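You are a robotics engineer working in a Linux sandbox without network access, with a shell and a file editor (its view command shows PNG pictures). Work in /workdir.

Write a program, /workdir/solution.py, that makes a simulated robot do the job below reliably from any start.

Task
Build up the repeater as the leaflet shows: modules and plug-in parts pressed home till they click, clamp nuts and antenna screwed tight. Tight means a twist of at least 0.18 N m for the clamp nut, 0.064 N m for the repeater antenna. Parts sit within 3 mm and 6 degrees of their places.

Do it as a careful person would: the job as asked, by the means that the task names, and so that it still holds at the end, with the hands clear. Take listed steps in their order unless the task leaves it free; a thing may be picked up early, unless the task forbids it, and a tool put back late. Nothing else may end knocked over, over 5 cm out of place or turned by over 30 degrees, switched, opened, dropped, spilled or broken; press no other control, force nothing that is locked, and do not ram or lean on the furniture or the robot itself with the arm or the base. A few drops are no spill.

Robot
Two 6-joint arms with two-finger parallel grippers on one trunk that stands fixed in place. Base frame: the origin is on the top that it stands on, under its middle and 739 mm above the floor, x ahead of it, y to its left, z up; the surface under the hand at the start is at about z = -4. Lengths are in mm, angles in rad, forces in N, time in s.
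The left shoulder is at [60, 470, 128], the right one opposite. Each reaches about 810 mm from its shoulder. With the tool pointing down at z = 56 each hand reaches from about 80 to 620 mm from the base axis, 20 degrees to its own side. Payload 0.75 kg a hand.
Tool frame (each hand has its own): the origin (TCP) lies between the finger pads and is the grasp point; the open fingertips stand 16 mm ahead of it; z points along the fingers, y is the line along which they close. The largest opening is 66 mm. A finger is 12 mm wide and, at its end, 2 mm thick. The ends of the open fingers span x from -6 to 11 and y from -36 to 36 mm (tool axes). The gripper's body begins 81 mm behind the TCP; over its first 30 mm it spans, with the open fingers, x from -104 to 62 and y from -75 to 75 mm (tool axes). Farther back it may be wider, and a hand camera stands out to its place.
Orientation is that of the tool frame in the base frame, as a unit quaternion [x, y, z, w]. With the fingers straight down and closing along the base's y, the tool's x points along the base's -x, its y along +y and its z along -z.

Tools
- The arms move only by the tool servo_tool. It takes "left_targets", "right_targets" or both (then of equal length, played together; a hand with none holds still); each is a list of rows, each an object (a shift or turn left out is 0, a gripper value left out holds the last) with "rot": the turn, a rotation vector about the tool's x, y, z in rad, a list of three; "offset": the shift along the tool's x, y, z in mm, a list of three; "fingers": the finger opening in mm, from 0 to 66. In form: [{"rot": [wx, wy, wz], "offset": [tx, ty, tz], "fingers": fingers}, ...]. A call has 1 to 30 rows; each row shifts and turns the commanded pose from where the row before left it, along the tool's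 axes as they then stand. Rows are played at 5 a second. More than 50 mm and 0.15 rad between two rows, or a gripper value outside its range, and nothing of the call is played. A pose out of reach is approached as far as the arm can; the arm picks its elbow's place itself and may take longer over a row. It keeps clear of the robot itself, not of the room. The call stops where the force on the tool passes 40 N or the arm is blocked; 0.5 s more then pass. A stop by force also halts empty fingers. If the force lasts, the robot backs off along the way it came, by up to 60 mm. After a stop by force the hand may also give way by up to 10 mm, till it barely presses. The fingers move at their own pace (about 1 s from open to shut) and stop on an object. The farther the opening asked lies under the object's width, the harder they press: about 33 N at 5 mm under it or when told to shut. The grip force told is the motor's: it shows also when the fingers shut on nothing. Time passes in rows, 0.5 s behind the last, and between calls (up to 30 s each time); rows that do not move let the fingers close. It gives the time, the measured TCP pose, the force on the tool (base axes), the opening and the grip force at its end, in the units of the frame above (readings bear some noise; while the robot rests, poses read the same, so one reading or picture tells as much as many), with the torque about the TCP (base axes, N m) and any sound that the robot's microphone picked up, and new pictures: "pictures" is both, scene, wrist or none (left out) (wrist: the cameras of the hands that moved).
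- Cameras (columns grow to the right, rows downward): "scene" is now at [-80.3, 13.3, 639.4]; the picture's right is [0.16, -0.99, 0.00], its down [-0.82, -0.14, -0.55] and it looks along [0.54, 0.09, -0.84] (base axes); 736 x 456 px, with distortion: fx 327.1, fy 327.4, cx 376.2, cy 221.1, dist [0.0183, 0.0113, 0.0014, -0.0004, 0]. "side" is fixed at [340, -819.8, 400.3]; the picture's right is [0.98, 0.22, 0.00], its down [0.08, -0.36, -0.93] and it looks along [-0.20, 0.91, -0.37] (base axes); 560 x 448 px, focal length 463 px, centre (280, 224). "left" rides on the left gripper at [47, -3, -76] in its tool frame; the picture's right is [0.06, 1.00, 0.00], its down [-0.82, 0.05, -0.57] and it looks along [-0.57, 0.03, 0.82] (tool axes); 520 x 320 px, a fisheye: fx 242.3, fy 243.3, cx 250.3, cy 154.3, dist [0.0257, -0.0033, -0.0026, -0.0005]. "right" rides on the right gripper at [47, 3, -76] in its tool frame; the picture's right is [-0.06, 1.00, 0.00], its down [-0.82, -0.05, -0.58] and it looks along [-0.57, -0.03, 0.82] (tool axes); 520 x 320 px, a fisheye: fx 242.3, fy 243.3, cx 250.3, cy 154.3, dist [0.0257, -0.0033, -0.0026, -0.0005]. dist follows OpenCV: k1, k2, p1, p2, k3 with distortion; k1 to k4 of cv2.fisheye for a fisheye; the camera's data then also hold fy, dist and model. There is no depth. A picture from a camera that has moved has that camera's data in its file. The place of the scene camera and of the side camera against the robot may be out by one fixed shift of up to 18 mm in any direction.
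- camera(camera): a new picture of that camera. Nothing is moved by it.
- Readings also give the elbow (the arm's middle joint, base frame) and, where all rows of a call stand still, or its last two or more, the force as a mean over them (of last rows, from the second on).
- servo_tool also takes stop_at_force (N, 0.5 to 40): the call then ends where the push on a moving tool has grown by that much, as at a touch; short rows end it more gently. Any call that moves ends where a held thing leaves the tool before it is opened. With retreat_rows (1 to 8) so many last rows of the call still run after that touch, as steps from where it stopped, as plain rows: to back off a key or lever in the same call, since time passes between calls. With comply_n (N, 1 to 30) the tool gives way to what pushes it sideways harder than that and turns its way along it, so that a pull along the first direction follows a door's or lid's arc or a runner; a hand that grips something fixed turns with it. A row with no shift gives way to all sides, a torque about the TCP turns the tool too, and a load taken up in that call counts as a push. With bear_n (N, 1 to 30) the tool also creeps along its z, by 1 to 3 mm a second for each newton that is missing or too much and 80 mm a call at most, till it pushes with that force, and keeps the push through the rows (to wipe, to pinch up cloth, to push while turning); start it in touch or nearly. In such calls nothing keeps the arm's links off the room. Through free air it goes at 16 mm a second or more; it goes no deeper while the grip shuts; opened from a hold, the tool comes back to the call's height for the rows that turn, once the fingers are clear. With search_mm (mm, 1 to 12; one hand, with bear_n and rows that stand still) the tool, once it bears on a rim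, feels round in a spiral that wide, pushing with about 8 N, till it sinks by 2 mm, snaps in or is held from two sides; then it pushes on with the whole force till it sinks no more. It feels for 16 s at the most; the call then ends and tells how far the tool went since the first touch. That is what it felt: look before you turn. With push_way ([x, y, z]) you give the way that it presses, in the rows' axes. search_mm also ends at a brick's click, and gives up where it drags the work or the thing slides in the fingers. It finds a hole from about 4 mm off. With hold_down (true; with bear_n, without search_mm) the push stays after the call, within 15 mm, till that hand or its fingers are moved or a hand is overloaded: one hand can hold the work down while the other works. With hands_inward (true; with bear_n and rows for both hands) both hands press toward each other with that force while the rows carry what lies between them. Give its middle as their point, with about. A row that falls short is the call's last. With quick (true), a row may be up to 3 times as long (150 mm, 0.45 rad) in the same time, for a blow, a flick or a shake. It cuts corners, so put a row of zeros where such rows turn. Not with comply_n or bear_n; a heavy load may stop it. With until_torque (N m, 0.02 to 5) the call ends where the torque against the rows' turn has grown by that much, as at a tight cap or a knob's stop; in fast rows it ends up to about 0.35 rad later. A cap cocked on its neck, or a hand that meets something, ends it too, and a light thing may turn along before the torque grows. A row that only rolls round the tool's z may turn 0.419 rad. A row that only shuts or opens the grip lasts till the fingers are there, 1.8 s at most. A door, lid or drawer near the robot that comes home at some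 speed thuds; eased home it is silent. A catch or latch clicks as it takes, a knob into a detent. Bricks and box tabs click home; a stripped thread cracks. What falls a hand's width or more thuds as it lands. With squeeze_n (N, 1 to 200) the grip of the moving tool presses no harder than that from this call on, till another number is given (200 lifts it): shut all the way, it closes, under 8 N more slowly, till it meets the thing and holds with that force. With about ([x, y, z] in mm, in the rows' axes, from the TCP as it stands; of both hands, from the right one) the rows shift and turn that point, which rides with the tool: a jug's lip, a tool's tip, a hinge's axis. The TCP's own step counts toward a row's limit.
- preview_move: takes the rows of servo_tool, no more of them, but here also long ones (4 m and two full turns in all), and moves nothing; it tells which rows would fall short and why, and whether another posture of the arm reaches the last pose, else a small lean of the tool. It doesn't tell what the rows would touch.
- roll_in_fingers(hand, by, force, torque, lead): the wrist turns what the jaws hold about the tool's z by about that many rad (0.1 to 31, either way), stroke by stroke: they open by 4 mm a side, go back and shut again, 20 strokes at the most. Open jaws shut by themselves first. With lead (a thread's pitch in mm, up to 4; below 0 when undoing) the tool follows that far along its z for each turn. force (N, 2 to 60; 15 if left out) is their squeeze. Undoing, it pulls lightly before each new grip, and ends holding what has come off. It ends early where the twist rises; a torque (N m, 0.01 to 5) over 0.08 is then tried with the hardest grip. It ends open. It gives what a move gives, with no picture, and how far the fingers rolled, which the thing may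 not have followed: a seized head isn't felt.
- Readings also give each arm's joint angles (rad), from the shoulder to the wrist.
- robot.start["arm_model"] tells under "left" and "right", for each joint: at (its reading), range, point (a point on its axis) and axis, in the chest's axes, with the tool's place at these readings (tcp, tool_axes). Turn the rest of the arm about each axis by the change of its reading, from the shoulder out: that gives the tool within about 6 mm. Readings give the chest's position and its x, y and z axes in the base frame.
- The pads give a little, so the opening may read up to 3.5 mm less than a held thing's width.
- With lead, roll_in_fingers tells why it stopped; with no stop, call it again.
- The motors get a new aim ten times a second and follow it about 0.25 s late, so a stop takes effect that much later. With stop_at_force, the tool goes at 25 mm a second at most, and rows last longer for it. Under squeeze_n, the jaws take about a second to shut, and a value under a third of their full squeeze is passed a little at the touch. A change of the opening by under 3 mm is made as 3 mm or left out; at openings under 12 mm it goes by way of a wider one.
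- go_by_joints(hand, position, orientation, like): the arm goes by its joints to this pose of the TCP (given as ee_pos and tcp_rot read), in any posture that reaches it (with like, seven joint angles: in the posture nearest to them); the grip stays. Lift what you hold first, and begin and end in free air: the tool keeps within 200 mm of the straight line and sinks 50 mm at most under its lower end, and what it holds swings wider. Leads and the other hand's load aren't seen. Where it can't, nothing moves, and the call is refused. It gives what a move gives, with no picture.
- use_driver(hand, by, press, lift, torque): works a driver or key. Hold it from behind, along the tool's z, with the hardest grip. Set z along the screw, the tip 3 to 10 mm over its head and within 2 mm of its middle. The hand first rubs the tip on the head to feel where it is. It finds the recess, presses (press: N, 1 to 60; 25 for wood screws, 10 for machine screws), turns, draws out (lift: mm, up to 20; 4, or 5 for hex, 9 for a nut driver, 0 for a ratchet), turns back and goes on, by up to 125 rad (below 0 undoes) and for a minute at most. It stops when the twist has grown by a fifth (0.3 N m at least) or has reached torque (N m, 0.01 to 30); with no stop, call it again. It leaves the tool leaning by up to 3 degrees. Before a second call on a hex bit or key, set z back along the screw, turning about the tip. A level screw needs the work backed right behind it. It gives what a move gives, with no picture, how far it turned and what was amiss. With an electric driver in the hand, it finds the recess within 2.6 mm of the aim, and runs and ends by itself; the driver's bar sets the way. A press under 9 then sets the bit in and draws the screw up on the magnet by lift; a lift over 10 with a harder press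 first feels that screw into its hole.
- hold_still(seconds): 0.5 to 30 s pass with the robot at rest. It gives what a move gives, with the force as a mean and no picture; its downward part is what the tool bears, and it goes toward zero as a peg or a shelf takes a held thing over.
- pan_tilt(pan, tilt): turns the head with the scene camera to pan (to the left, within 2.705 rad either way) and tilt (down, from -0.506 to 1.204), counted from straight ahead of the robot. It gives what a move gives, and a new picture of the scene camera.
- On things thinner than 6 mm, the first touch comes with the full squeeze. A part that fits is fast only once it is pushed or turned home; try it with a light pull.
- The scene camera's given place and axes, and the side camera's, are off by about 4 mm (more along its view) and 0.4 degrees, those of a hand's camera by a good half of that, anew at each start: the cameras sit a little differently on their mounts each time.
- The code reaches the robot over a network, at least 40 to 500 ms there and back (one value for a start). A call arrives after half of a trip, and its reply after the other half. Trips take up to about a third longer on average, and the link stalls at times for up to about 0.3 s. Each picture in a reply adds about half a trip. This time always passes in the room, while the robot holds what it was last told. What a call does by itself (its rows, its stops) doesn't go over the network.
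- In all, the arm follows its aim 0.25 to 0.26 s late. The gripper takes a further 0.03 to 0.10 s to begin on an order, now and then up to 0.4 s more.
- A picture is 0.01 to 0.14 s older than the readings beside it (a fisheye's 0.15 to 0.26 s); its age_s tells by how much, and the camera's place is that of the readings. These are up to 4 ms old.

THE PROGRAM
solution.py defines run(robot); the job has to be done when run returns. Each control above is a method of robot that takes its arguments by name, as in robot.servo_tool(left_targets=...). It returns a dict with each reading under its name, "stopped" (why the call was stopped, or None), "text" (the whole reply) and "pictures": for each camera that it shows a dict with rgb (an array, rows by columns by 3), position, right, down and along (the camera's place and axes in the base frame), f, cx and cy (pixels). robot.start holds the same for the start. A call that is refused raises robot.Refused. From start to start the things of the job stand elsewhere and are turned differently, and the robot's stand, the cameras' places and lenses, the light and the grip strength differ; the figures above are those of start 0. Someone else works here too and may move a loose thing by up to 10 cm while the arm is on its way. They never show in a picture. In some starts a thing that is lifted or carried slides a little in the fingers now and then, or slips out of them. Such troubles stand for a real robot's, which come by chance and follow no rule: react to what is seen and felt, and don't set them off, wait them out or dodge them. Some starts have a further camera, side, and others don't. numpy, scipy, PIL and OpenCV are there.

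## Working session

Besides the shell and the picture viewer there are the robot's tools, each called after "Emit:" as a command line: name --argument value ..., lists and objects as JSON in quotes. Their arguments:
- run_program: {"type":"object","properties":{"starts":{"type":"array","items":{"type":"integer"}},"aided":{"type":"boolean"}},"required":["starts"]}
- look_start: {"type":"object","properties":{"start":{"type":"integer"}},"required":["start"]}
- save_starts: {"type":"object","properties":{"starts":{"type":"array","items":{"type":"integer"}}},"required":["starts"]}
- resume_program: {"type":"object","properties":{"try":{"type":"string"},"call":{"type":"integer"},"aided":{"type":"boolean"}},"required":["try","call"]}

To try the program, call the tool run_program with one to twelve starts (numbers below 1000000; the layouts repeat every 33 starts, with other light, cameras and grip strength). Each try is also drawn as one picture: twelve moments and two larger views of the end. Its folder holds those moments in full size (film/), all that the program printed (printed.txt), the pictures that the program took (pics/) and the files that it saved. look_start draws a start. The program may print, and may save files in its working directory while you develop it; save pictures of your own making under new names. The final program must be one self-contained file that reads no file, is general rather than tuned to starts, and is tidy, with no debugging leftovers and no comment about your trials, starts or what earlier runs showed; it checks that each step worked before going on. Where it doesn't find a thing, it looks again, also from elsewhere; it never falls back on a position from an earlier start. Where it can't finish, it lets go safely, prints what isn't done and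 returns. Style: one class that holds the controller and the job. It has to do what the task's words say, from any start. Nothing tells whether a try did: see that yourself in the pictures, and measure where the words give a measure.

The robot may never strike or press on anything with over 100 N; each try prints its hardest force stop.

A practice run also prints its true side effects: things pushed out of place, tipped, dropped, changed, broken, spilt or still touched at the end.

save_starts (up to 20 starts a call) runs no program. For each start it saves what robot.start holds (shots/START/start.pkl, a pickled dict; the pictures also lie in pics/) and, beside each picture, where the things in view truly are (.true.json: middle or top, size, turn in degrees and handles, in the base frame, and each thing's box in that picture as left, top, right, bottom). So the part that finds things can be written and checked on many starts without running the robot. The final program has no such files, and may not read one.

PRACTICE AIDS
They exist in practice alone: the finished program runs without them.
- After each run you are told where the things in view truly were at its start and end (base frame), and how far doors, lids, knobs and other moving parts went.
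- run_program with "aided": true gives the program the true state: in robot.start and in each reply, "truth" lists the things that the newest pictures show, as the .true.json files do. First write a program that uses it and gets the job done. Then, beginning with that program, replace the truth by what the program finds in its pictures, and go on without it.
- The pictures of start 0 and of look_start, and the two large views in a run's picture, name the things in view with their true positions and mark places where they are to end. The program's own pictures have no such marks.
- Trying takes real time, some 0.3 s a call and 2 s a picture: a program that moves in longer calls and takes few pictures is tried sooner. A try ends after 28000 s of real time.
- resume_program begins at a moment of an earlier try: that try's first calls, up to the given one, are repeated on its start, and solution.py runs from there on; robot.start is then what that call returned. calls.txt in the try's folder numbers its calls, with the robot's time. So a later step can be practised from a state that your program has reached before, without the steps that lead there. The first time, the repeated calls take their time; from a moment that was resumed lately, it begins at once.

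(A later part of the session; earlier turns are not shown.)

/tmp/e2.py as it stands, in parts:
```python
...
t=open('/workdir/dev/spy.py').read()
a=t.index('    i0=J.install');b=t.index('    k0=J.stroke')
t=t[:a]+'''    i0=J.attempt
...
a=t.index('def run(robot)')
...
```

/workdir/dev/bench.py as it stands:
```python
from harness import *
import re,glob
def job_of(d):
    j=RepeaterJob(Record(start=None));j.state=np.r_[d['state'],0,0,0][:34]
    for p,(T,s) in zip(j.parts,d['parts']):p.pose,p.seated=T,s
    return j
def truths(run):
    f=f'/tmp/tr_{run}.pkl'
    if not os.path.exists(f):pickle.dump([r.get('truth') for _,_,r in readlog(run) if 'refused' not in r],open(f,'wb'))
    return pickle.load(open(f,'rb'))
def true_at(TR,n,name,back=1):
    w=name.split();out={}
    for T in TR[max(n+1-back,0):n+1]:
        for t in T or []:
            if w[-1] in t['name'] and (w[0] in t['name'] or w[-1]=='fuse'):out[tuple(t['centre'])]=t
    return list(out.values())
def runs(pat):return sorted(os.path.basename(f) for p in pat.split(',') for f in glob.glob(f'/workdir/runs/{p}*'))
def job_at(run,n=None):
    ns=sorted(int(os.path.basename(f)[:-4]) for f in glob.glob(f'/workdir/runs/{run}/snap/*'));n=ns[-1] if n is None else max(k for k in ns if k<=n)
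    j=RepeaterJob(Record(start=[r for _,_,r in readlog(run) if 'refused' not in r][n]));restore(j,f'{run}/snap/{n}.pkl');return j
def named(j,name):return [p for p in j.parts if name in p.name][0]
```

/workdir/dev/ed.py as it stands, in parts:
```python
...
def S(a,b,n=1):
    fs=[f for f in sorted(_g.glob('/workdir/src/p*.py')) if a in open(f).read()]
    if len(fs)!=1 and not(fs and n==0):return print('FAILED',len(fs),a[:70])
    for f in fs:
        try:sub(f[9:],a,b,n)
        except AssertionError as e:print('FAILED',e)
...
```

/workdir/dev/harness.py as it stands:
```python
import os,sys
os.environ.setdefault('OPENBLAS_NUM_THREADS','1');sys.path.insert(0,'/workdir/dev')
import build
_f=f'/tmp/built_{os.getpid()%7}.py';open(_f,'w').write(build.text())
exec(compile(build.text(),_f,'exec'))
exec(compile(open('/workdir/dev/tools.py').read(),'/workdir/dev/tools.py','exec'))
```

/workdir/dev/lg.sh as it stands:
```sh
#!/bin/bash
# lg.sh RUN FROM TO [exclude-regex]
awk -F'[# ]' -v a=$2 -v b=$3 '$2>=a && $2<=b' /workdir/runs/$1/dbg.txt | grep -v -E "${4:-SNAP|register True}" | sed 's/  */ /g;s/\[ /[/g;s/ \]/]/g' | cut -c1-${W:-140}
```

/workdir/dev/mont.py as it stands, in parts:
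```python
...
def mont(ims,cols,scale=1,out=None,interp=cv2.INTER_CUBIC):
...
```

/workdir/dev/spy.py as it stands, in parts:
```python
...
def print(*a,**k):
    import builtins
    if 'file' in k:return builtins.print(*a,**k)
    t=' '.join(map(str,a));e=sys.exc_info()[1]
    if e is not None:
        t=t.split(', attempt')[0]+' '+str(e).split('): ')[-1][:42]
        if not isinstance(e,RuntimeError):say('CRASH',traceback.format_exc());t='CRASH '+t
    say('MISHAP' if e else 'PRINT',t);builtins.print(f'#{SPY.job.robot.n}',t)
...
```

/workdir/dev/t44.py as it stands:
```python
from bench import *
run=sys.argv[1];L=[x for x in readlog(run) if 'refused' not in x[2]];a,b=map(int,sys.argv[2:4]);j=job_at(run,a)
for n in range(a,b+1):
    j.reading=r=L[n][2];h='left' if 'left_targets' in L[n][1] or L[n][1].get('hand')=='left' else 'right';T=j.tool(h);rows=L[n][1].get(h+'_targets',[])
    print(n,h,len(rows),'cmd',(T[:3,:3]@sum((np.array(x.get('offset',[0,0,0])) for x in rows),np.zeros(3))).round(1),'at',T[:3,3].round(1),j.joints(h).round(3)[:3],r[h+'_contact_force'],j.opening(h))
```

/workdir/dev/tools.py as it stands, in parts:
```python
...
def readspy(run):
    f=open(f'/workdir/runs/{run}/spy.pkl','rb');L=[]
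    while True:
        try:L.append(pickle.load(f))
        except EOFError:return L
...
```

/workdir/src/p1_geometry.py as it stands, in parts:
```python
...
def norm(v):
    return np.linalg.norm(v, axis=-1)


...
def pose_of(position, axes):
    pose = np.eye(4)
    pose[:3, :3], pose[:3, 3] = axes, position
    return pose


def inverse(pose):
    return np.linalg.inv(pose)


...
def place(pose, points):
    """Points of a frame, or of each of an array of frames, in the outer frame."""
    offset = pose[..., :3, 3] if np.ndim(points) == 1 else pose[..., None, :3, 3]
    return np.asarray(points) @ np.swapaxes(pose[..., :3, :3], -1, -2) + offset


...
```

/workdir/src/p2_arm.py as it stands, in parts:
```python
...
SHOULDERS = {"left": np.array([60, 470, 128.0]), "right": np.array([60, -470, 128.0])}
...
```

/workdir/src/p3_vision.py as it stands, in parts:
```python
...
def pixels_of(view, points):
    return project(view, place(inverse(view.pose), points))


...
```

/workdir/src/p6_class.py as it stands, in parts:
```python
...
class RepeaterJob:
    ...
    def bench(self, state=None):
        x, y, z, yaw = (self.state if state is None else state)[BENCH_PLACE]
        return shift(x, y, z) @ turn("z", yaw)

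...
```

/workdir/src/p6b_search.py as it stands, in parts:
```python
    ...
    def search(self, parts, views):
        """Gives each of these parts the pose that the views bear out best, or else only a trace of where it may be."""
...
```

View /workdir/v/a.png

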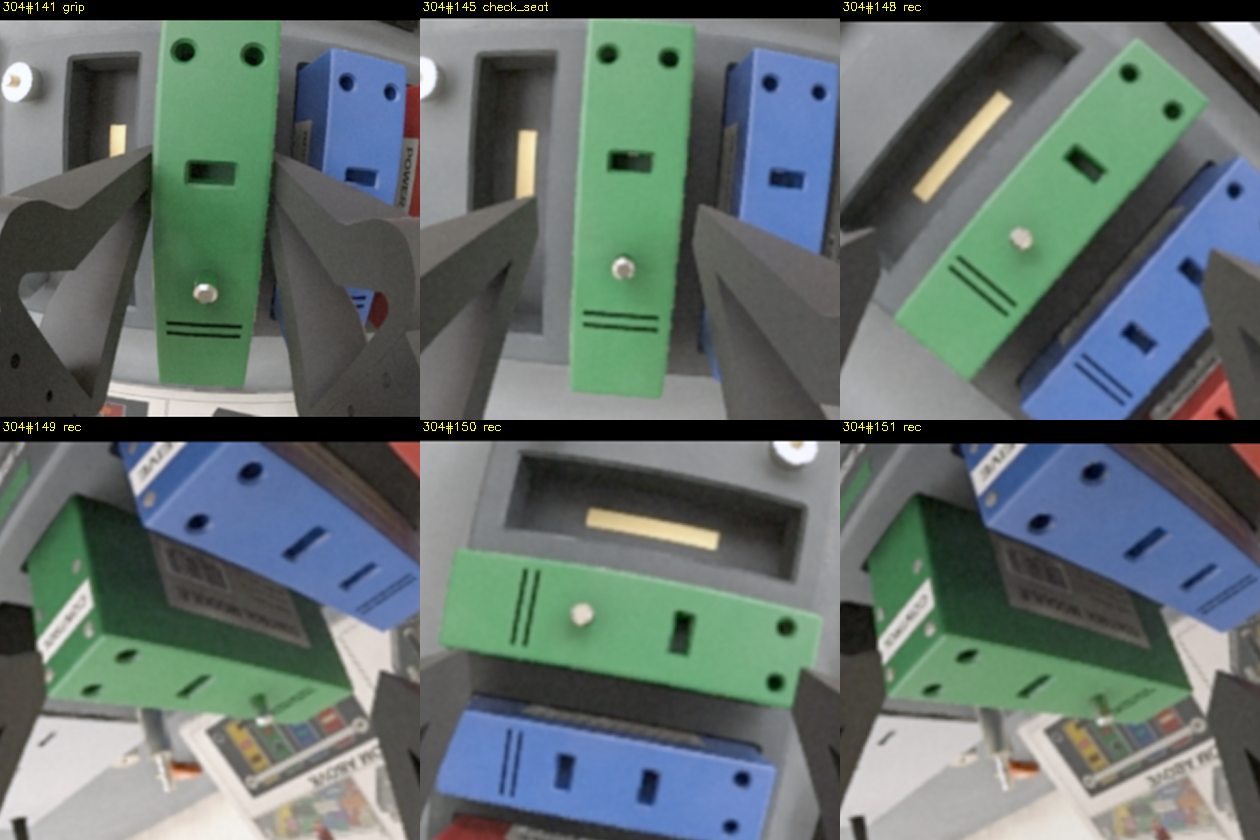

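```bash
cd /workdir && cat > dev/e1.py <<'EOF'
from ed import *
S('''        level, play = (part.middle[2], 7) if part.kind == "antenna" else (part.top - part.size[2], 5)
''','''        level = part.middle[2] if part.kind == "antenna" else part.top - part.size[2]
        play = {"module": 10, "antenna": 7}.get(part.kind, 5)
''')
S('''    under, lowest = np.r_[middle + (skin - middle) * 0.9, [middle]], skin[:, 2].min()
''','''    # A module may also stick between the walls of its bay.
    under, lowest = np.r_[middle + (skin - middle) * (1.15 if part.kind == "module" else 0.9), [middle]], skin[:, 2].min()
''')
EOF
cd dev && python e1.py; cd ..; W=150 dev/lg.sh 033_start298 94 322 "SNAP|register True|found| grip|fingers"; grep -E "found control|found trans" runs/033_start298/dbg.txt | cut -c1-150
```

```text
#94 277 DONE receiver module
#94 277 BEGIN control module
#95 284 inspect control module left 0.98 False [-472. -135. 16.] [1. 0. 0.] [0.98]
#96 289 inspect control module left 0.92 False [-473. -135. 15.] [1. 0. -0.] [0.98, 0.85]
#98 298 inspect control module left 0.90 False [-473. -135. 15.] [1. 0. -0.] [0.98, 0.86, 0.87]
#100 307 inspect control module left 0.88 False [-474. -134. 16.] [1. -0. -0.] [0.87, 0.87, 0.9]
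#102 316 inspect control module left 0.88 False [-474. -135. 16.] [1. -0. -0.] [0.87, 0.9, 0.86]
#102 316 SEARCH control module [-474. -135. 16.] .86*
#103 323 inspect control module left 0.96 False [-472. -135. 16.] [1. 0. -0.] [0.96]
#104 328 inspect control module left 0.96 False [-473. -133. 16.] [1. 0. -0.] [0.95, 0.95]
#105 335 inspect control module left 0.92 False [-474. -135. 16.] [1. -0. -0.] [0.96, 0.94, 0.87]
#107 344 inspect control module left 0.91 False [-474. -134. 15.] [1. -0. -0.] [0.94, 0.86, 0.92]
#109 353 inspect control module left 0.88 False [-473. -135. 16.] [1. -0. -0.] [0.86, 0.92, 0.86]
#109 353 SEARCH control module None 
#109 353 CALL survey
#125 419 SEARCH control module [-471. -136. 16.] .92*
#126 424 inspect control module left 0.96 False [-471. -135. 16.] [1. 0. -0.] [0.96]
#127 430 inspect control module left 0.93 False [-474. -134. 15.] [1. 0. -0.] [0.97, 0.88]
#129 439 inspect control module left 0.90 False [-473. -134. 15.] [1. 0. -0.] [0.96, 0.88, 0.86]
#131 447 inspect control module left 0.89 False [-474. -134. 15.] [1. -0. -0.] [0.9, 0.87, 0.92]
#133 456 inspect control module left 0.88 False [-473. -134. 16.] [1. -0. -0.] [0.87, 0.92, 0.85]
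#133 456 SEARCH control module None 
#133 456 SEARCH control module None 
#133 456 MISHAP control module it is not seen
#134 465 CALL survey
#148 524 SEARCH control module None .02 .16
#148 524 SEARCH control module None .02 .16
#148 524 MISHAP control module it is not seen
#150 538 inspect transmitter module left 0.99 False [-285. -85. 17.] [-1. -0. -0.] [0.99]
#151 543 inspect transmitter module left 0.97 False [-285. -84. 16.] [1. -0. -0.] [0.99, 0.95]
#153 552 inspect transmitter module left 0.97 True [-284. -84. 16.] [1. 0. -0.] [0.99, 0.93, 0.98]
#153 552 PLAN transmitter module left w60 c7.4 g0.6 -60>30 [-320. 140. 60.]
#155 565 approach 0.80/129 [-360.7 -114.9 3. -66.6 -71.4 -66.3]
#157 569 settle [4.8 8.9 0.5] [6.9 15.1 6.5]
#162 580 inspect transmitter module left 0.99 False [-284. -81. 16.] [1. 0. -0.] [0.99]
#163 584 inspect transmitter module left 0.97 False [-285. -81. 16.] [1. 0. -0.] [0.99, 0.95]
#165 593 inspect transmitter module left 0.97 True [-284. -80. 16.] [1. 0. -0.] [0.98, 0.92, 0.98]
#165 593 PLAN transmitter module left w60 c7.4 g0.9 -60>30 [-320. 140. 60.]
#167 605 approach 0.87/133 [-362. -112.1 2.9 -68.2 -70.2 -67.9]
#169 609 settle [4.6 6.2 -0.7] [6.5 11.7 5.9]
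#171 612 servo_tool: None | left hand out of reach, approached as far as the arm can: row 1 (row 1: the arm would meet the robot's body; short by 4.0 
#172 613 MISHAP control module out of reach
#177 625 inspect transmitter module left 0.99 False [-284. -78. 16.] [-1. -0. -0.] [0.99]
#178 630 inspect transmitter module left 0.95 False [-285. -78. 16.] [1. -0. -0.] [0.99, 0.91]
#180 640 inspect transmitter module left 0.96 False [-283. -77. 16.] [1. 0. -0.] [0.99, 0.91, 0.98]
#182 650 inspect transmitter module left 0.86 True [-284. -78. 15.] [1. -0. -0.] [0.91, 0.98, 0.76]
#182 650 PLAN transmitter module left w60 c7.3 g1.9 -50>40 [-280. 60. 60.]
#183 655 approach 0.79/177 [-362.2 -107.8 2.6 -69.3 -69.6 -68.8]
#185 658 settle [2.1 3.2 0.1] [3.5 6.1 4.3]
#198 686 CALL survey
#213 748 SEARCH control module [-472. -133. 16.] .89*
#214 752 inspect control module left 0.97 False [-472. -134. 15.] [1. 0. -0.] [0.97]
#215 758 inspect control module left 0.96 False [-473. -132. 16.] [1. 0. -0.] [0.97, 0.96]
#216 765 inspect control module left 0.92 False [-473. -134. 15.] [1. -0. -0.] [0.97, 0.95, 0.87]
#218 773 inspect control module left 0.90 False [-474. -134. 15.] [1. 0. -0.] [0.96, 0.86, 0.9]
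#220 782 inspect control module left 0.88 False [-473. -134. 15.] [1. -0. -0.] [0.86, 0.92, 0.87]
#220 782 SEARCH control module None 
#220 782 SEARCH control module None 
#220 782 MISHAP control module it is not seen
#221 791 CALL survey
#237 859 SEARCH control module [-423. -102. 60.] .84*
#238 866 inspect control module left 0.23 False [-440. -115. 16.] [1. -0. -0.] [0.23]
#238 866 SEARCH control module [-474. -133. 16.] .87*
#239 872 inspect control module left 0.98 False [-472. -134. 15.] [1. 0. -0.] [0.98]
#240 877 inspect control module left 0.97 False [-473. -133. 15.] [1. 0. -0.] [0.97, 0.97]
#241 885 inspect control module left 0.93 False [-472. -134. 15.] [1. -0. -0.] [0.98, 0.97, 0.87]
#243 893 inspect control module left 0.90 False [-474. -134. 15.] [1. 0. -0.] [0.96, 0.87, 0.88]
#245 902 inspect control module left 0.87 False [-472. -135. 15.] [1. 0. -0.] [0.87, 0.88, 0.86]
#245 902 SEARCH control module None 
#245 902 MISHAP control module it is not seen
#246 910 CALL survey
#259 965 SEARCH control module [-436. -143. 35.] .37 .49*
#260 970 inspect control module left 0.53 False [-448. -141. 16.] [-1. -0. -0.] [0.53]
#261 976 inspect control module left 0.53 False [-451. -142. 16.] [1. -0. -0.] [0.53, 0.55]
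#263 985 inspect control module left 0.45 False [-455. -140. 15.] [-1. 0. -0.] [0.49, 0.46, 0.44]
#263 985 SEARCH control module [-472. -134. 15.] .91*
#264 993 inspect control module left 0.97 False [-472. -134. 15.] [1. 0. -0.] [0.97]
#265 998 inspect control module left 0.96 False [-473. -133. 16.] [1. 0. -0.] [0.96, 0.96]
#266 1005 inspect control module left 0.92 False [-472. -134. 15.] [1. 0. -0.] [0.96, 0.95, 0.87]
#268 1016 inspect control module left 0.91 False [-474. -134. 15.] [1. -0. -0.] [0.95, 0.87, 0.9]
#270 1027 inspect control module left 0.88 True [-472. -135. 15.] [1. -0. -0.] [0.87, 0.91, 0.86]
#270 1027 PLAN control module left w60 c9.4 g0.0 -10>-10 [60. -200. 16.]
#272 1037 approach 0.93/110 [-508.2 -167.5 3. -81.7 -60.9 -81.6]
#283 1062 PLAN control module right w60 c5.2 g0.0 -50>40 [380. -260. 60.]
#286 1078 approach 0.94/166 [19.4 -170.2 5.6 88.4 -55.2 87.6]
#296 1098 PLAN control module left w32 c0.6 g0.0 50>-40 seat
#299 1113 approach 0.88/146 [383.9 -277.6 48.7 -82.2 -43. 43.3]
#301 1117 settle [2.9 -0.9 0.5] [-2.9 11.4 1.4]
#307 1134 SLID 0.81/110 [-0.3 -1.6 -6.4 0.2 0.1 -0.]
#310 1138 miss [0.2 -0.2 20.2 0.1 -0.3 -0.2] [-0.4 -1.4 2.1] IN aim [0. 0.] lag [-0.5 -0.5 0.7]
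#314 1145 check_seat 0.87/104 [0.1 0.2 12.1 0. 0.1 -0.2]
#317 1153 press left 6 [0.4 -0.2 10.7] [-0.5 1.1 7.3]
#318 1154 press left 11 [0.5 -0.6 9.7] [-0.6 -0.2 12.3]
#319 1156 press left 16 [0.3 -0.2 6.6] [0.2 -0.4 16.5]
#320 1157 servo_tool: None | heard: snap
#320 1157 press left 18 [0. 0.3 0.5] [-0.7 0.9 18.]
#321 1159 DONE control module
#321 1159 BEGIN transmitter module
#20 73  found control module [-469. -134.   16.] .83*
#20 73  found transmitter module [-284.  -85.   16.] .93*
#133 456  found control module None 
#148 524  found control module None .02 .16
#220 782  found control module None 
#245 902  found control module None 
```

```bash
cd /workdir && cat src/p7_plan.py; cd dev; python t44.py 033_start298 153 160 2>&1 | cut -c1-220; python t44.py 033_start298 167 174 2>&1 | cut -c1-220; W=400 ./lg.sh 033_start298 171 171
```

```text
    # ------------------------------------------------------------ planning

    def grasp_costs(self, part, poses, usable, gape):
        """By pose, hand and grasp: how awkward it is to hold the part there; infinite where it can't be."""
        grasps, bodies = part.grasps, self.bodies(part)
        costs = np.full((len(poses), len(HANDS), len(usable)), np.inf)
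        pairs = np.argwhere(usable & (poses[:, 2, :3] @ grasps.poses[:, :3, 2].T < -0.3))
        for batch in np.array_split(pairs, len(pairs) // 1500 + 1):
            for side, hand in enumerate(HANDS):
                tools = poses[batch[:, 0]] @ grasps.poses[batch[:, 1]]
                joints = joints_for(hand, np.array([tools, tools @ shift(z=-STANDOFF), shift(z=part.lift) @ tools]))
                slack = np.where(abs(joints - joints[0]).max((0, 2)) < 0.7, joint_room(joints).min(0), -1)
                some = np.flatnonzero(slack > 0)
                _, fore, tool = arm_frames(hand, joints[:2, some])
                room = clearance(np.concatenate([balls_at(tool, HAND_BALLS), balls_at(fore, FOREARM_BALLS)], 2), bodies).min(0)
                some, room = some[room > 3], room[room > 3]
                widths, gaps = grasps.widths[batch[some, 1]], np.zeros(len(some))
                for width in np.unique(widths):
                    opening, alike = min(width + gape, OPEN), some[widths == width]
                    balls = np.vstack([finger_balls(opening)]
                                      + [finger_balls(opening)[::3] - (0, 0, back, 0) for back in (20, STANDOFF)])
                    gaps[widths == width] = np.minimum(clearance(balls_at(tools[alike], balls), bodies, 4.0),
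                                                       self.own_room(hand, joints[:, alike], opening).min(0))
                cost = (0.06 * np.maximum(15 - room, 0) + 0.25 * (4 - gaps) + 4 * np.maximum(0.25 - slack[some], 0)
                        + (1 + tools[some, 2, 2]) + 12 * stretch(joints[:, some]).max(0))
                costs[batch[some, 0], side, batch[some, 1]] = np.where(gaps > 0.3, cost, np.inf)
        return costs

    def free_spots(self, part):
        """Points on the table, well apart, with room for the part and the fingers."""
        x, y = np.meshgrid(np.arange(-360, 481, 20), np.arange(-260, 141, 20))
        feet = place(self.bench(), np.c_[x.ravel(), y.ravel(), 0 * x.ravel()])
        balls = np.c_[feet + 5 * EZ, np.full(len(feet), min(norm(part.size[[0, 2]]) / 2, 45))]
        room = clearance(balls[:, None], self.bodies(part)[1:], 70.0)
        reach = np.array([abs(norm(feet - shoulder) - 440) for shoulder in SHOULDERS.values()])
        merit = np.where(room > 18, room - 0.2 * reach.min(0) - 0.05 * reach.max(0), -np.inf)
        spots = []
        while len(spots) < 14 and np.isfinite(merit.max()):
            spots.append(feet[merit.argmax()])
            merit[norm(feet - spots[-1]) < 75] = -np.inf
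        return spots

    def stops_for(self, part, rests):
        """Poses in which the part can be set down on the table in one of these ways."""
        stops = np.array([shift(*spot) @ turn("z", yaw * DEG) @ rest
                          for spot in self.free_spots(part) for yaw in range(0, 360, 30) for rest in rests]).reshape(-1, 4, 4)
        return stops[clearance(balls_at(stops, part.balls), self.bodies(part)[1:]) > 15]

    def plan(self, part, aside=False):
        """The first move of the easiest way to the part's seat: a hand, a grasp and where to set it down, if at all.

        With aside the way has to lead over the table. None if there is no way.
        """
        grasps = part.grasps
        starts, seats = part.pose @ part.twins, self.chassis() @ part.seat @ part.twins
        first = self.grasp_costs(part, starts, np.ones(len(grasps.costs), bool), PICK_GAPE)
        if not np.isfinite(first).any():
            return None
        last = self.grasp_costs(part, shift(z=part.proud) @ seats, grasps.final, SEAT_GAPE)
        take, seat = first.min(0) + grasps.costs, last.min(0) + grasps.views
        onward, stops = seat, None
        for breadth in (30, 150):
            if (take + onward).min() < (5 + 2 * REGRASP if breadth > 30 else 5 * (not aside)):
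                break
            usable = np.zeros(len(grasps.costs), bool)
            for costs in (*take, *(seat + grasps.costs)):
                ranked = np.argsort(costs)[:np.isfinite(costs).sum()]
                usable[ranked[:breadth // 2]] = usable[ranked[::len(ranked) // breadth + 1]] = True
            usable[grasps.costs == 0] |= breadth > 30
            stops = self.stops_for(part, part.rests + [way for way in part.stands if abs(way[2, 0] * part.pose[2, 0]) > 0.9])
            middle = self.grasp_costs(part, stops, usable, PICK_GAPE)
            for _ in range(3):
                via = middle + (middle + grasps.costs + onward).min((1, 2), keepdims=True) + REGRASP
                onward = np.minimum(seat, via.min(0, initial=np.inf))
        total = take + (via.min(0, initial=np.inf) if aside else onward)
        if not np.isfinite(total.min()):
            return None
        side, grasp = np.unravel_index(total.argmin(), total.shape)
        part.pose = starts[first[:, side, grasp].argmin()]
        direct = onward[side, grasp] == seat[side, grasp] and not aside
        return Record(hand=HANDS[side], index=grasp, grasp=grasps.poses[grasp], width=grasps.widths[grasp], cost=total.min(),
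                      twin=part.twins[last[:, side, grasp].argmin() * direct],
                      stop=None if direct else stops[via[:, side, grasp].argmin()])

    def plan_touch(self, part, pose, point, way=0 * EX, width=0.0):
        """A hand and a tool pose that put the fingertips, a width apart, on a point of the part's top, and can go on by a way."""
        yaw, lean = (a.ravel() * DEG for a in np.meshgrid(range(0, 360, 15), range(-60, 61, 6)))
        edge = np.clip(lean / 0.3, -1, 1) * (4.85 if way.any() else 0)
        poses = shift(*point) @ shift(z=(4.85 - abs(edge)) * abs(np.sin(lean))) @ turn("z", heading(pose[:2, 0]) + yaw)
        poses = poses @ turn("y", np.pi + lean) @ shift(edge) @ shift(*-FINGER_TIP)
        others, costs = self.bodies(part), []
        for hand in HANDS:
            joints = joints_for(hand, np.array([poses, shift(*way) @ poses, shift(z=30) @ poses, shift(*way + 30 * EZ) @ poses]))
            slack = np.where(abs(joints - joints[0]).max((0, 2)) < 1, joint_room(joints).min(0), -1)
            room = np.minimum(self.room_at(hand, joints[0], width, others + [(part.model, shift(z=-3) @ pose)]),
                              self.room_at(hand, joints[1], width, others))
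            cost = (3 * abs(lean) + 6 * np.maximum(0.3 - slack, 0) + np.maximum(2.5 - room, 0) + 0.6 * (hand != self.busy)
                    + 0.1 * abs(joints[0] - self.joints(hand)).sum(1) + 12 * stretch(joints[:2]).max(0))
            costs.append(np.where((slack > 0) & (room > 0), cost, np.inf))
        side, best = np.unravel_index(np.argmin(costs), (len(HANDS), len(poses)))
        return Record(hand=HANDS[side], pose=poses[best], way=way, width=width) if np.isfinite(costs[side][best]) else None

    def plan_drag(self, part):
        """A touch that drags the part along a free, straight way to where more grasps reach it."""
        yaws, lengths = np.arange(0, 360, 20) * DEG + heading(self.bench()[:2, 0]), np.arange(0, 121, 5)
        ways = lengths[:, None, None] * turn("z", yaws)[:, :3, 0]
        poses = shift(*np.moveaxis(ways, -1, 0)) @ part.pose
        room = clearance(balls_at(shift(z=4) @ poses, part.balls), self.bodies(part), 1.0)
        ends = (np.minimum.accumulate(room) > room[0] - 1.5) & (lengths[:, None] % 30 == 0) & (lengths[:, None] > 0)
        ends[ends] = [not unsound(part, pose, self.hiders(part)) for pose in poses[ends]]
        costs = self.grasp_costs(part, (poses[ends][:, None] @ part.twins).reshape(-1, 4, 4), part.grasps.costs < 0.4, PICK_GAPE)
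        counts = np.isfinite(costs).sum((1, 2)).reshape(-1, len(part.twins)).sum(1)
        spare = clearance(balls_at(poses[ends], part.balls), self.bodies(part)[1:], 40.0)
        body, longest = part.model.boxes[0], part.pose[:3, part.size.argmax()] * part.size.max()
        points = place(part.pose, part.middle if part.kind == "antenna" else body.mean(0)) + np.outer((0, -0.2, 0.2), longest)
        width = 5.0 * (min((body[1] - body[0])[abs(part.pose[2, :3]) < 0.8]) > 17)
        for way in ways[ends][np.argsort(norm(ways[ends]) / 300 - spare / 100 - counts / counts.max(initial=1))][:8]:
            for point in on_top(points - 2 * unit(way), [(part.model, part.pose)]):
                touch = self.plan_touch(part, part.pose, point, way, width) if np.isfinite(point[2]) else None
                if touch:
                    return touch
        raise RuntimeError("the fingers can't get at it")
153 left 17 cmd [  9.3 -51.8 -18.7] at [200.6 384.5 107.5] [-0.96 -0.27  2.39] [-2.1, 3.2, -1.6] 66.0
154 left 27 cmd [ 88.8 107.5 -10. ] at [244.1 515.  173.2] [ 0.36 -0.21  2.07] [0.4, 0.0, 3.0] 66.0
155 left 26 cmd [ 76.1   0.5 -79.8] at [213.1 561.2  43.7] [1.12 0.27 2.33] [0.7, 0.9, 2.4] 66.0
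156 left 3 cmd [ 0.5 -6.2 -5.6] at [213.8 556.3  38.5] [1.11 0.28 2.35] [-0.2, 1.3, 2.2] 66.0
157 left 9 cmd [  4.3 -32.2 -23.9] at [223.4 529.8  19.1] [1.03 0.3  2.43] [7.4, 13.5, 6.2] 64.8
158 left 2 cmd [ 5.2 10.5  3. ] at [223.8 530.3  18.9] [1.04 0.3  2.43] [4.0, 1.0, -6.0] 65.4
159 left 2 cmd [0. 0. 0.] at [223.8 530.3  18.9] [1.04 0.3  2.43] [2.4, 0.6, -5.3] 65.4
160 left 9 cmd [-4.8 40.8 30.7] at [217.4 571.1  45. ] [1.12 0.27 2.3 ] [-0.2, -0.4, -4.9] 66.0
167 left 25 cmd [  9.   34.5 -79.6] at [218.7 554.3  39.5] [1.07 0.29 2.33] [-0.4, -1.7, 1.2] 66.0
168 left 3 cmd [ 0.7 -4.9 -6.5] at [219.3 550.9  34.3] [1.06 0.3  2.34] [0.3, 1.9, 2.6] 66.0
169 left 9 cmd [  3.4 -32.5 -23.6] at [228.1 521.6  14.5] [0.98 0.32 2.43] [6.4, 11.2, 5.4] 64.8
170 left 7 cmd [-0.3 -0.7 11.4] at [229.  520.5  22.2] [0.98 0.29 2.43] [12.7, 10.2, -10.6] 64.5
171 left 8 cmd [ -3.6  -2.2 -10.5] at [229.  520.4  22.6] [0.98 0.28 2.43] [12.4, 10.9, -3.9] 64.5
172 left 0 cmd [0. 0. 0.] at [229.7 521.3  22.3] [0.98 0.29 2.43] [3.9, 3.9, -4.0] 65.4
173 left 2 cmd [ 0.7  0.9 -0.3] at [229.9 521.4  22.3] [0.98 0.29 2.43] [2.5, 2.6, -3.2] 65.4
174 left 2 cmd [0. 0. 0.] at [229.9 521.3  22.2] [0.98 0.29 2.43] [1.8, 3.3, -3.9] 65.4
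#171 612 servo_tool: None | left hand out of reach, approached as far as the arm can: row 1 (row 1: the arm would meet the robot's body; short by 4.0 mm and 0.017 rad)
```

```bash
cd /workdir && ls runs/033_start298/pics | grep -E "^(15[0-9]|16[0-9]|0?9[5-9]|10[0-2])_" | grep png | tr '\n' ' '; python - <<'EOF'
import cv2,glob,numpy as np
fs=[glob.glob(f'runs/033_start298/pics/*{n}_left.png') for n in('150','151','153','155','167','096')]
print(fs)
ims=[cv2.imread(sorted(f,key=len)[0]) for f in fs if f]
while len(ims)%3:ims.append(ims[0]*0)
cv2.imwrite('v/a.png',np.vstack([np.hstack(ims[i:i+3]) for i in range(0,len(ims),3)]))
EOF
```

```text
097_left.png 101_left.png 152_left.png 153_left.png 156_left.png 157_left.png 158_left.png 159_left.png 161_left.png 163_left.png 165_left.png 168_left.png [[], [], ['runs/033_start298/pics/153_left.png'], [], [], []]
```

```bash
cd /workdir/dev && cat cr.py | head -30; python cr.py 3 440 420 '033_start298:transmitter:150:167'
```

```text
# cr.py cols size mm RUN:regex:from:to[:tags] : crops round the fitted part in logged views ("+" after mm draws the fit)
from bench import *
ims=[];size=int(sys.argv[2]);dr=sys.argv[3].endswith('+');mm=float(sys.argv[3].rstrip('+'))
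for a in sys.argv[4:]:
    run,pat,lo,hi,*tags=a.split(':');run=runs('*'+run)[-1] if '_' not in run else run
    for tag,n,d in readspy(run):
        if tag!='search' and int(lo)<=n<=int(hi) and re.search(pat,d['name']) and (not tags or tag in tags[0]):
            j=job_of(d);p=named(j,d['name']);v=fat(d['view']);c=place(d['out'],p.middle);h=mm/2*242/norm(v.pose[:3,3]-c);sc=size/2/h
            px=pixels_of(v,c[None])[0];M=np.array([[sc,0,size/2-sc*px[0]],[0,sc,size/2-sc*px[1]]])
            im=cv2.warpAffine(v.rgb,M,(size,size),flags=cv2.INTER_CUBIC);im=(255*(np.clip(im[...,::-1],0,255)/255)**.65).astype(np.uint8).copy()
            if dr:
                l=outline(sight_of(v,p.model,d['out'],hiders=() if tag=='grip' else j.hiders(p)))
                if len(l.pixels):
                    g,cl=find_edges(v,l,np.full(len(l.pixels),2.5))
                    for q,gg,cc in zip(l.pixels@M[:,:2].T+M[:,2],g,cl):cv2.circle(im,(int(q[0]*4),int(q[1]*4)),4,(0,255,0) if cc>.5 and abs(gg)<1.2 else (0,255,255) if cc>.5 else (0,0,255),-1,cv2.LINE_AA,2)
            t=f'{run[9:]}#{n} {tag}';cv2.putText(im,t,(2,10),0,.38,(0,0,0),2);cv2.putText(im,t,(2,10),0,.38,(0,255,255),1);ims.append(im)
mont(ims,int(sys.argv[1]),1,'/workdir/v/a.png');print(len(ims))
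8
```

View /workdir/v/a.png

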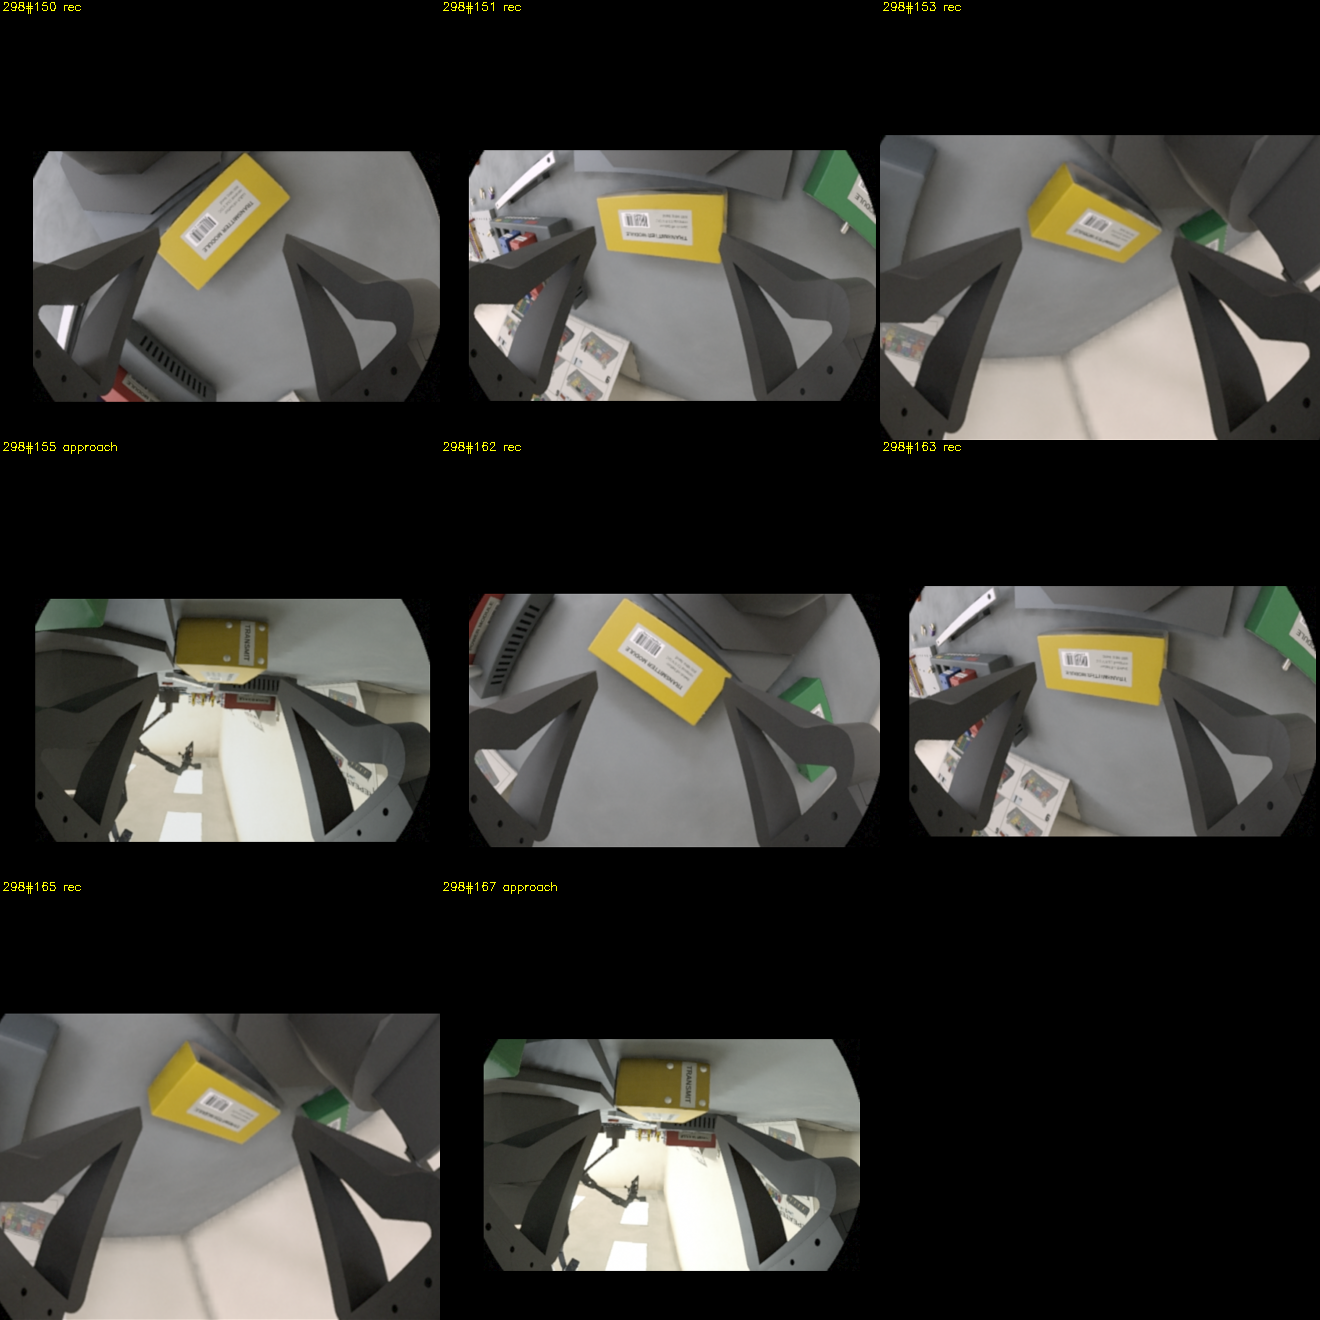

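```bash
cd /workdir/dev && cat > t80.py <<'EOF'
from bench import *
ims=[]
def line(im,v,a,b,col):
    P=np.linspace(a,b,30);z=place(inverse(v.pose),P)[:,2];px=pixels_of(v,P)[z>5]*1.4
    for p,q in zip(px,px[1:]):cv2.line(im,tuple(np.int32(p)),tuple(np.int32(q)),col,1)
for tag,n,d in readspy('033_start298'):
    if tag!='search' and n in(150,151,153,155):
        v=fat(d['view']);j=job_of(d);im=cv2.resize((255*(np.clip(v.rgb[...,::-1],0,255)/255)**.45).astype(np.uint8),None,fx=1.4,fy=1.4,interpolation=cv2.INTER_CUBIC)
        zt=j.bench()[2,3];print(zt)
        a=np.arange(9)*np.pi/4+np.pi/8;o=np.c_[60+112.5*np.cos(a),470+112.5*np.sin(a)]
        for z,c in((zt,(0,255,0)),(80,(0,0,255))):
            for p,q in zip(o,o[1:]):line(im,v,np.r_[p,z],np.r_[q,z],c)
        ims.append(im)
mont(ims,2,1,'/workdir/v/a.png')
EOF
python t80.py
```

```text
-9.72369760968279
-9.603746726423736
-9.603746726423736
-9.603746726423736
```

View /workdir/v/a.png

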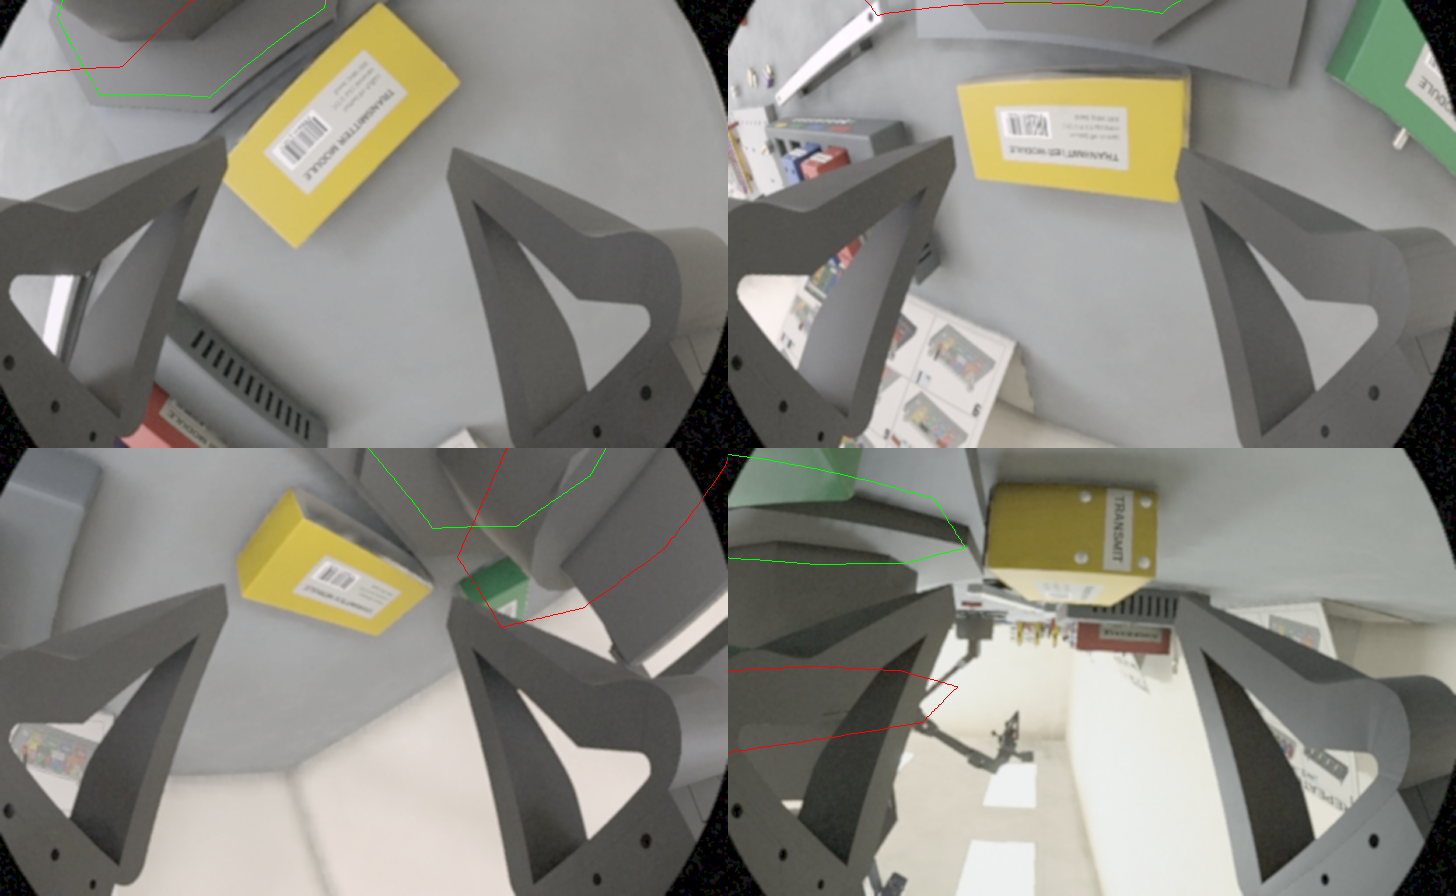

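```bash
cd /workdir/dev && cat > t81.py <<'EOF'
from bench import *
from scipy.optimize import least_squares
V={n:fat(d['view']) for tag,n,d in readspy('033_start298') if tag!='search' and n in(150,151,153,155)}
def tri(obs,z=None):
    f=lambda p:np.r_[np.concatenate([pixels_of(V[n],p[None])[0]*1.4-q for n,q in obs]),0 if z is None else 10*(p[2]-z)]
    r=least_squares(f,[150,470,0.]);print((r.x-(60,470,0)).round(),r.fun.round())
tri([(150,(210,110)),(151,(255,30))]);tri([(150,(335,22)),(151,(429,42))])
tri([(150,(92,103))],10);tri([(151,(190,38))],0);tri([(151,(562,87))],0)
for tag,n,d in readspy('033_start298'):
    if n==155:
        j=job_of(d);T=pose_of([223.4,529.8,19.1],np.eye(3));print(j.state[:6].round(3),place(d['out'],j.parts[3].middle))
EOF
python t81.py; grep -n "ARM_BASE" ../src/*.py | cut -c1-150
```

```text
[118. -42.  15.] [-1. -0.  1.  1.  0.]
[118.  42.  -5.] [ 2.  0. -1. -2.  0.]
[  56. -102.   10.] [0. 0. 0.]
[ 123. -109.   -0.] [-0. -0. -0.]
[124. 108.   0.] [ 0. -0.  0.]
[-0.04  0.   -0.    0.05 -0.08 -0.04] [224.96 475.56   5.19]
../src/p4_things.py:59:ARM_BASE = model(*(solid((-x, -y, -20), (x, y, z)) for x, y, z in ((104, 43, 80), (43, 104, 80), (58, 24, 200), (24, 58, 200)))
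../src/p4_things.py:60:ARM_BASES = [(ARM_BASE, shift(*shoulder[:2]) @ turn("z", angle)) for shoulder in SHOULDERS.values() for angle in (0, np.pi / 4)
../src/p6_class.py:68:                 (LEAFLET, bench @ LEAFLET_AT), (STAND, np.eye(4)), *ARM_BASES, *self.pads]
../src/p6_class.py:81:        return clearance(balls_at(tools, np.r_[HAND_BALLS, finger_balls(width)]), ARM_BASES, 40.0) - 10
```

```bash
cd /workdir/dev && sed -n 1,60p ../src/p2_arm.py; cat bench.py | head -30; grep -n "truth" tools.py | cut -c1-200; ls ../runs/033_start298 
```

```text
# ---------------------------------------------------------------- the arms

SHOULDERS = {"left": np.array([60, 470, 128.0]), "right": np.array([60, -470, 128.0])}
HANDS = list(SHOULDERS)
ELBOW_OFFSET, UPPER_ARM, FOREARM, HAND_LENGTH = 59.55, 300.0, 300.0, 199.75
JOINTS_LOW = np.array([-2.2, -1.5, 0.42, -2.95, 0.3, -2.97])
JOINTS_HIGH = np.array([2.2, 1.17, 2.85, 2.95, 2.15, 2.97])
# With the elbow straighter than this, the hand may truly be far from where it is read.
STRETCHED = 0.7
PARKED = np.array([0, -0.85, 1.9, 0, 1.7, 0])
STIFFNESS = np.array([100, 245, 335, 91, 205, 20]) * 1e3
# A joint trails its aim by this much, and by a share of its sag.
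FRICTION, FRICTION_SHARE = np.array([2.2, 3.3, 3.2, 1.5, 2.7, 2.5]) * 1e-3, 0.53


def arm_frames(hand, joints):
    """The poses of the upper arm, the forearm and the tool."""
    q = np.moveaxis(joints, -1, 0)
    upper = shift(*SHOULDERS[hand]) @ turn("z", q[0]) @ turn("y", q[1])
    fore = upper @ shift(ELBOW_OFFSET, 0, UPPER_ARM) @ turn("y", q[2] - np.pi / 2)
    wrist = fore @ shift(FOREARM) @ turn("x", q[3]) @ turn("y", q[4]) @ turn("x", q[5])
    return upper, fore, wrist @ shift(HAND_LENGTH) @ turn("y", np.pi / 2)


def tool_at(hand, joints):
    return arm_frames(hand, joints)[2]


def joints_for(hand, pose):
    """The joint angles for tool poses; the elbow is out of its range where they are too far."""
    axes = (pose @ turn("y", -np.pi / 2))[..., :3, :3]
    wrist = pose[..., :3, 3] - HAND_LENGTH * axes[..., 0] - SHOULDERS[hand]
    out, up, span, link = norm(wrist[..., :2]), wrist[..., 2], norm(wrist), np.hypot(ELBOW_OFFSET, UPPER_ARM)
    lean = np.arctan2(out, up) - np.arccos(np.clip((link ** 2 + span ** 2 - FOREARM ** 2) / (2 * link * span), -1, 1))
    bend = np.arctan2(out - link * np.sin(lean), up - link * np.cos(lean)) % (2 * np.pi)
    shoulder = lean - np.arctan2(ELBOW_OFFSET, UPPER_ARM)
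    m = (turn("y", np.pi / 2 - bend) @ turn("z", -heading(wrist)))[..., :3, :3] @ axes
    return np.stack([heading(wrist), shoulder, bend - shoulder, np.arctan2(m[..., 1, 0], -m[..., 2, 0]),
                     np.arccos(np.clip(m[..., 0, 0], -1, 1)), np.arctan2(m[..., 0, 1], m[..., 0, 2])], -1)


def leaned(hand, pose):
    """The tool pose, leaned about the fingertips as little as brings it well within reach."""
    pivot = shift(*place(pose, FINGER_TIP)) @ turn("z", heading(pose[:3, 3] - SHOULDERS[hand]))
    poses = pivot @ turn("y", -np.arange(0, 0.4, 0.004)) @ inverse(pivot) @ pose
    return poses[np.argmax(joints_for(hand, poses)[:, 2] > STRETCHED)]


def sag_of(hand, joints, push):
    """How far the soft joints give under the arm's weight, while the fingertips push down with a force."""
    _, fore, tool = arm_frames(hand, joints + 1e-5 * np.eye(7, 6))
    energy = 12.2 * fore[:, 2, 3] + 2660 * fore[:, 2, 0] + 580 * tool[:, 2, 2] - push * place(tool, FINGER_TIP)[:, 2]
    return (energy[6] - energy[:6]) / 1e-5 / STIFFNESS


def joint_room(joints):
    """How far the joint that is nearest to the end of its range is from it."""
    return np.minimum(joints - JOINTS_LOW, JOINTS_HIGH - joints).min(-1)

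from harness import *
import re,glob
def job_of(d):
    j=RepeaterJob(Record(start=None));j.state=np.r_[d['state'],0,0,0][:34]
    for p,(T,s) in zip(j.parts,d['parts']):p.pose,p.seated=T,s
    return j
def truths(run):
    f=f'/tmp/tr_{run}.pkl'
    if not os.path.exists(f):pickle.dump([r.get('truth') for _,_,r in readlog(run) if 'refused' not in r],open(f,'wb'))
    return pickle.load(open(f,'rb'))
def true_at(TR,n,name,back=1):
    w=name.split();out={}
    for T in TR[max(n+1-back,0):n+1]:
        for t in T or []:
            if w[-1] in t['name'] and (w[0] in t['name'] or w[-1]=='fuse'):out[tuple(t['centre'])]=t
    return list(out.values())
def runs(pat):return sorted(os.path.basename(f) for p in pat.split(',') for f in glob.glob(f'/workdir/runs/{p}*'))
def job_at(run,n=None):
    ns=sorted(int(os.path.basename(f)[:-4]) for f in glob.glob(f'/workdir/runs/{run}/snap/*'));n=ns[-1] if n is None else max(k for k in ns if k<=n)
    j=RepeaterJob(Record(start=[r for _,_,r in readlog(run) if 'refused' not in r][n]));restore(j,f'{run}/snap/{n}.pkl');return j
def named(j,name):return [p for p in j.parts if name in p.name][0]
25:def truth(s):
31:        s.out=open('dbg.txt','w');s.truth=robot.start.get('truth')
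43:            if r.get('pictures'):s.truth=r.get('truth')
calls.txt
dbg.txt
film
film.png
log.pkl
ov
pics
printed.txt
snap
solution.py
spy.pkl
```

```bash
cd /workdir/dev && cat > t82.py <<'EOF'
from bench import *
for run in runs(sys.argv[1]):
    TR=truths(run);out=[];seen=set()
    for tag,n,d in readspy(run):
        if tag=='rec' and d['name'] not in seen and re.search('module|link|crystal',d['name']):
            seen.add(d['name']);j=job_of(d);p=named(j,d['name']);t=true_at(TR,n,d['name'])
            if t:
                c=np.array(t[0]['centre']);e=place(d['out'],p.middle)-c;r=min(norm((c-s)[:2]) for s in SHOULDERS.values())
                out.append((r,f'{r:.0f}{"LR"[int(c[1]<0)]}:{e[0]:.0f},{e[1]:.0f}'))
    print(run[9:],' '.join(s for _,s in sorted(out)[:5]),'|',sorted(out)[-1][1])
EOF
python t82.py 033,032
```

```text
297 187R:0,3 192L:-4,3 211R:0,3 246L:-2,2 255R:-1,2 | 535R:0,5
299 175R:-2,4 184L:-2,1 249R:-2,2 278L:-3,2 303R:-1,2 | 545R:-2,2
303 154R:2,2 186R:2,2 190L:-3,4 229L:-2,3 328R:0,2 | 565R:1,5
306 150R:-7,-2 204R:-8,-3 214L:44,-18 235L:-3,-1 240R:-6,-2 | 640R:-7,-6
307 257L:-2,0 290L:-2,-3 366L:-3,-3 466L:-2,-3 | 466L:-2,-3
308 182L:5,22 235R:-1,-2 236R:-1,-1 269L:-0,1 303R:-1,-1 | 619R:-1,-1
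309 186L:2,2 229L:2,1 361L:2,0 376L:2,1 460R:1,1 | 625R:2,1
310 179R:3,-2 182R:4,-1 227R:3,-2 256L:4,2 289R:3,-1 | 506L:3,2
311 192L:-4,-2 211R:1,-1 264L:-9,0 273R:-1,-1 299L:-6,-2 | 573R:-1,2
298 149L:16,-3 207L:19,-2 233L:12,-1 328L:16,-6 377L:10,1 | 633R:7,-9
300 208L:-8,4 238R:3,3 245R:1,1 266L:-4,3 294R:0,2 | 633R:-0,7
302 153R:2,3 217L:-3,1 240R:1,3 276R:1,2 332L:-4,3 | 557R:1,5
304 174L:-3,1 361L:-3,-1 549L:-3,-1 | 549L:-3,-1
312 165R:2,-0 233L:-1,-0 293R:2,0 299L:-1,-1 333R:3,-0 | 519R:2,1
313 154L:-1,3 157R:5,3 168R:4,3 216L:-5,3 295R:4,2 | 559R:3,5
314 136R:-2,-3 254R:-2,-3 280L:-2,-2 290L:-3,-1 296L:-2,-3 | 637R:-1,-3
318 173R:-4,-1 179L:-3,2 278L:-2,1 292R:-4,-2 330L:-2,-1 | 574R:-5,-1
320 208L:0,-1 212L:-4,-1 217R:3,-0 301R:3,0 342R:5,1 | 609R:-549,87
321 224L:1,2 251R:-0,1 292L:1,1 374L:1,2 407L:2,2 | 604R:1,2
322 268L:2,-0 332L:2,-1 387L:1,1 417L:3,-1 457L:1,0 | 595R:0,-1
325 179R:-1,-1 249R:-1,1 256L:-2,-1 328R:-2,-0 330L:-5,1 | 579L:-2,0
```

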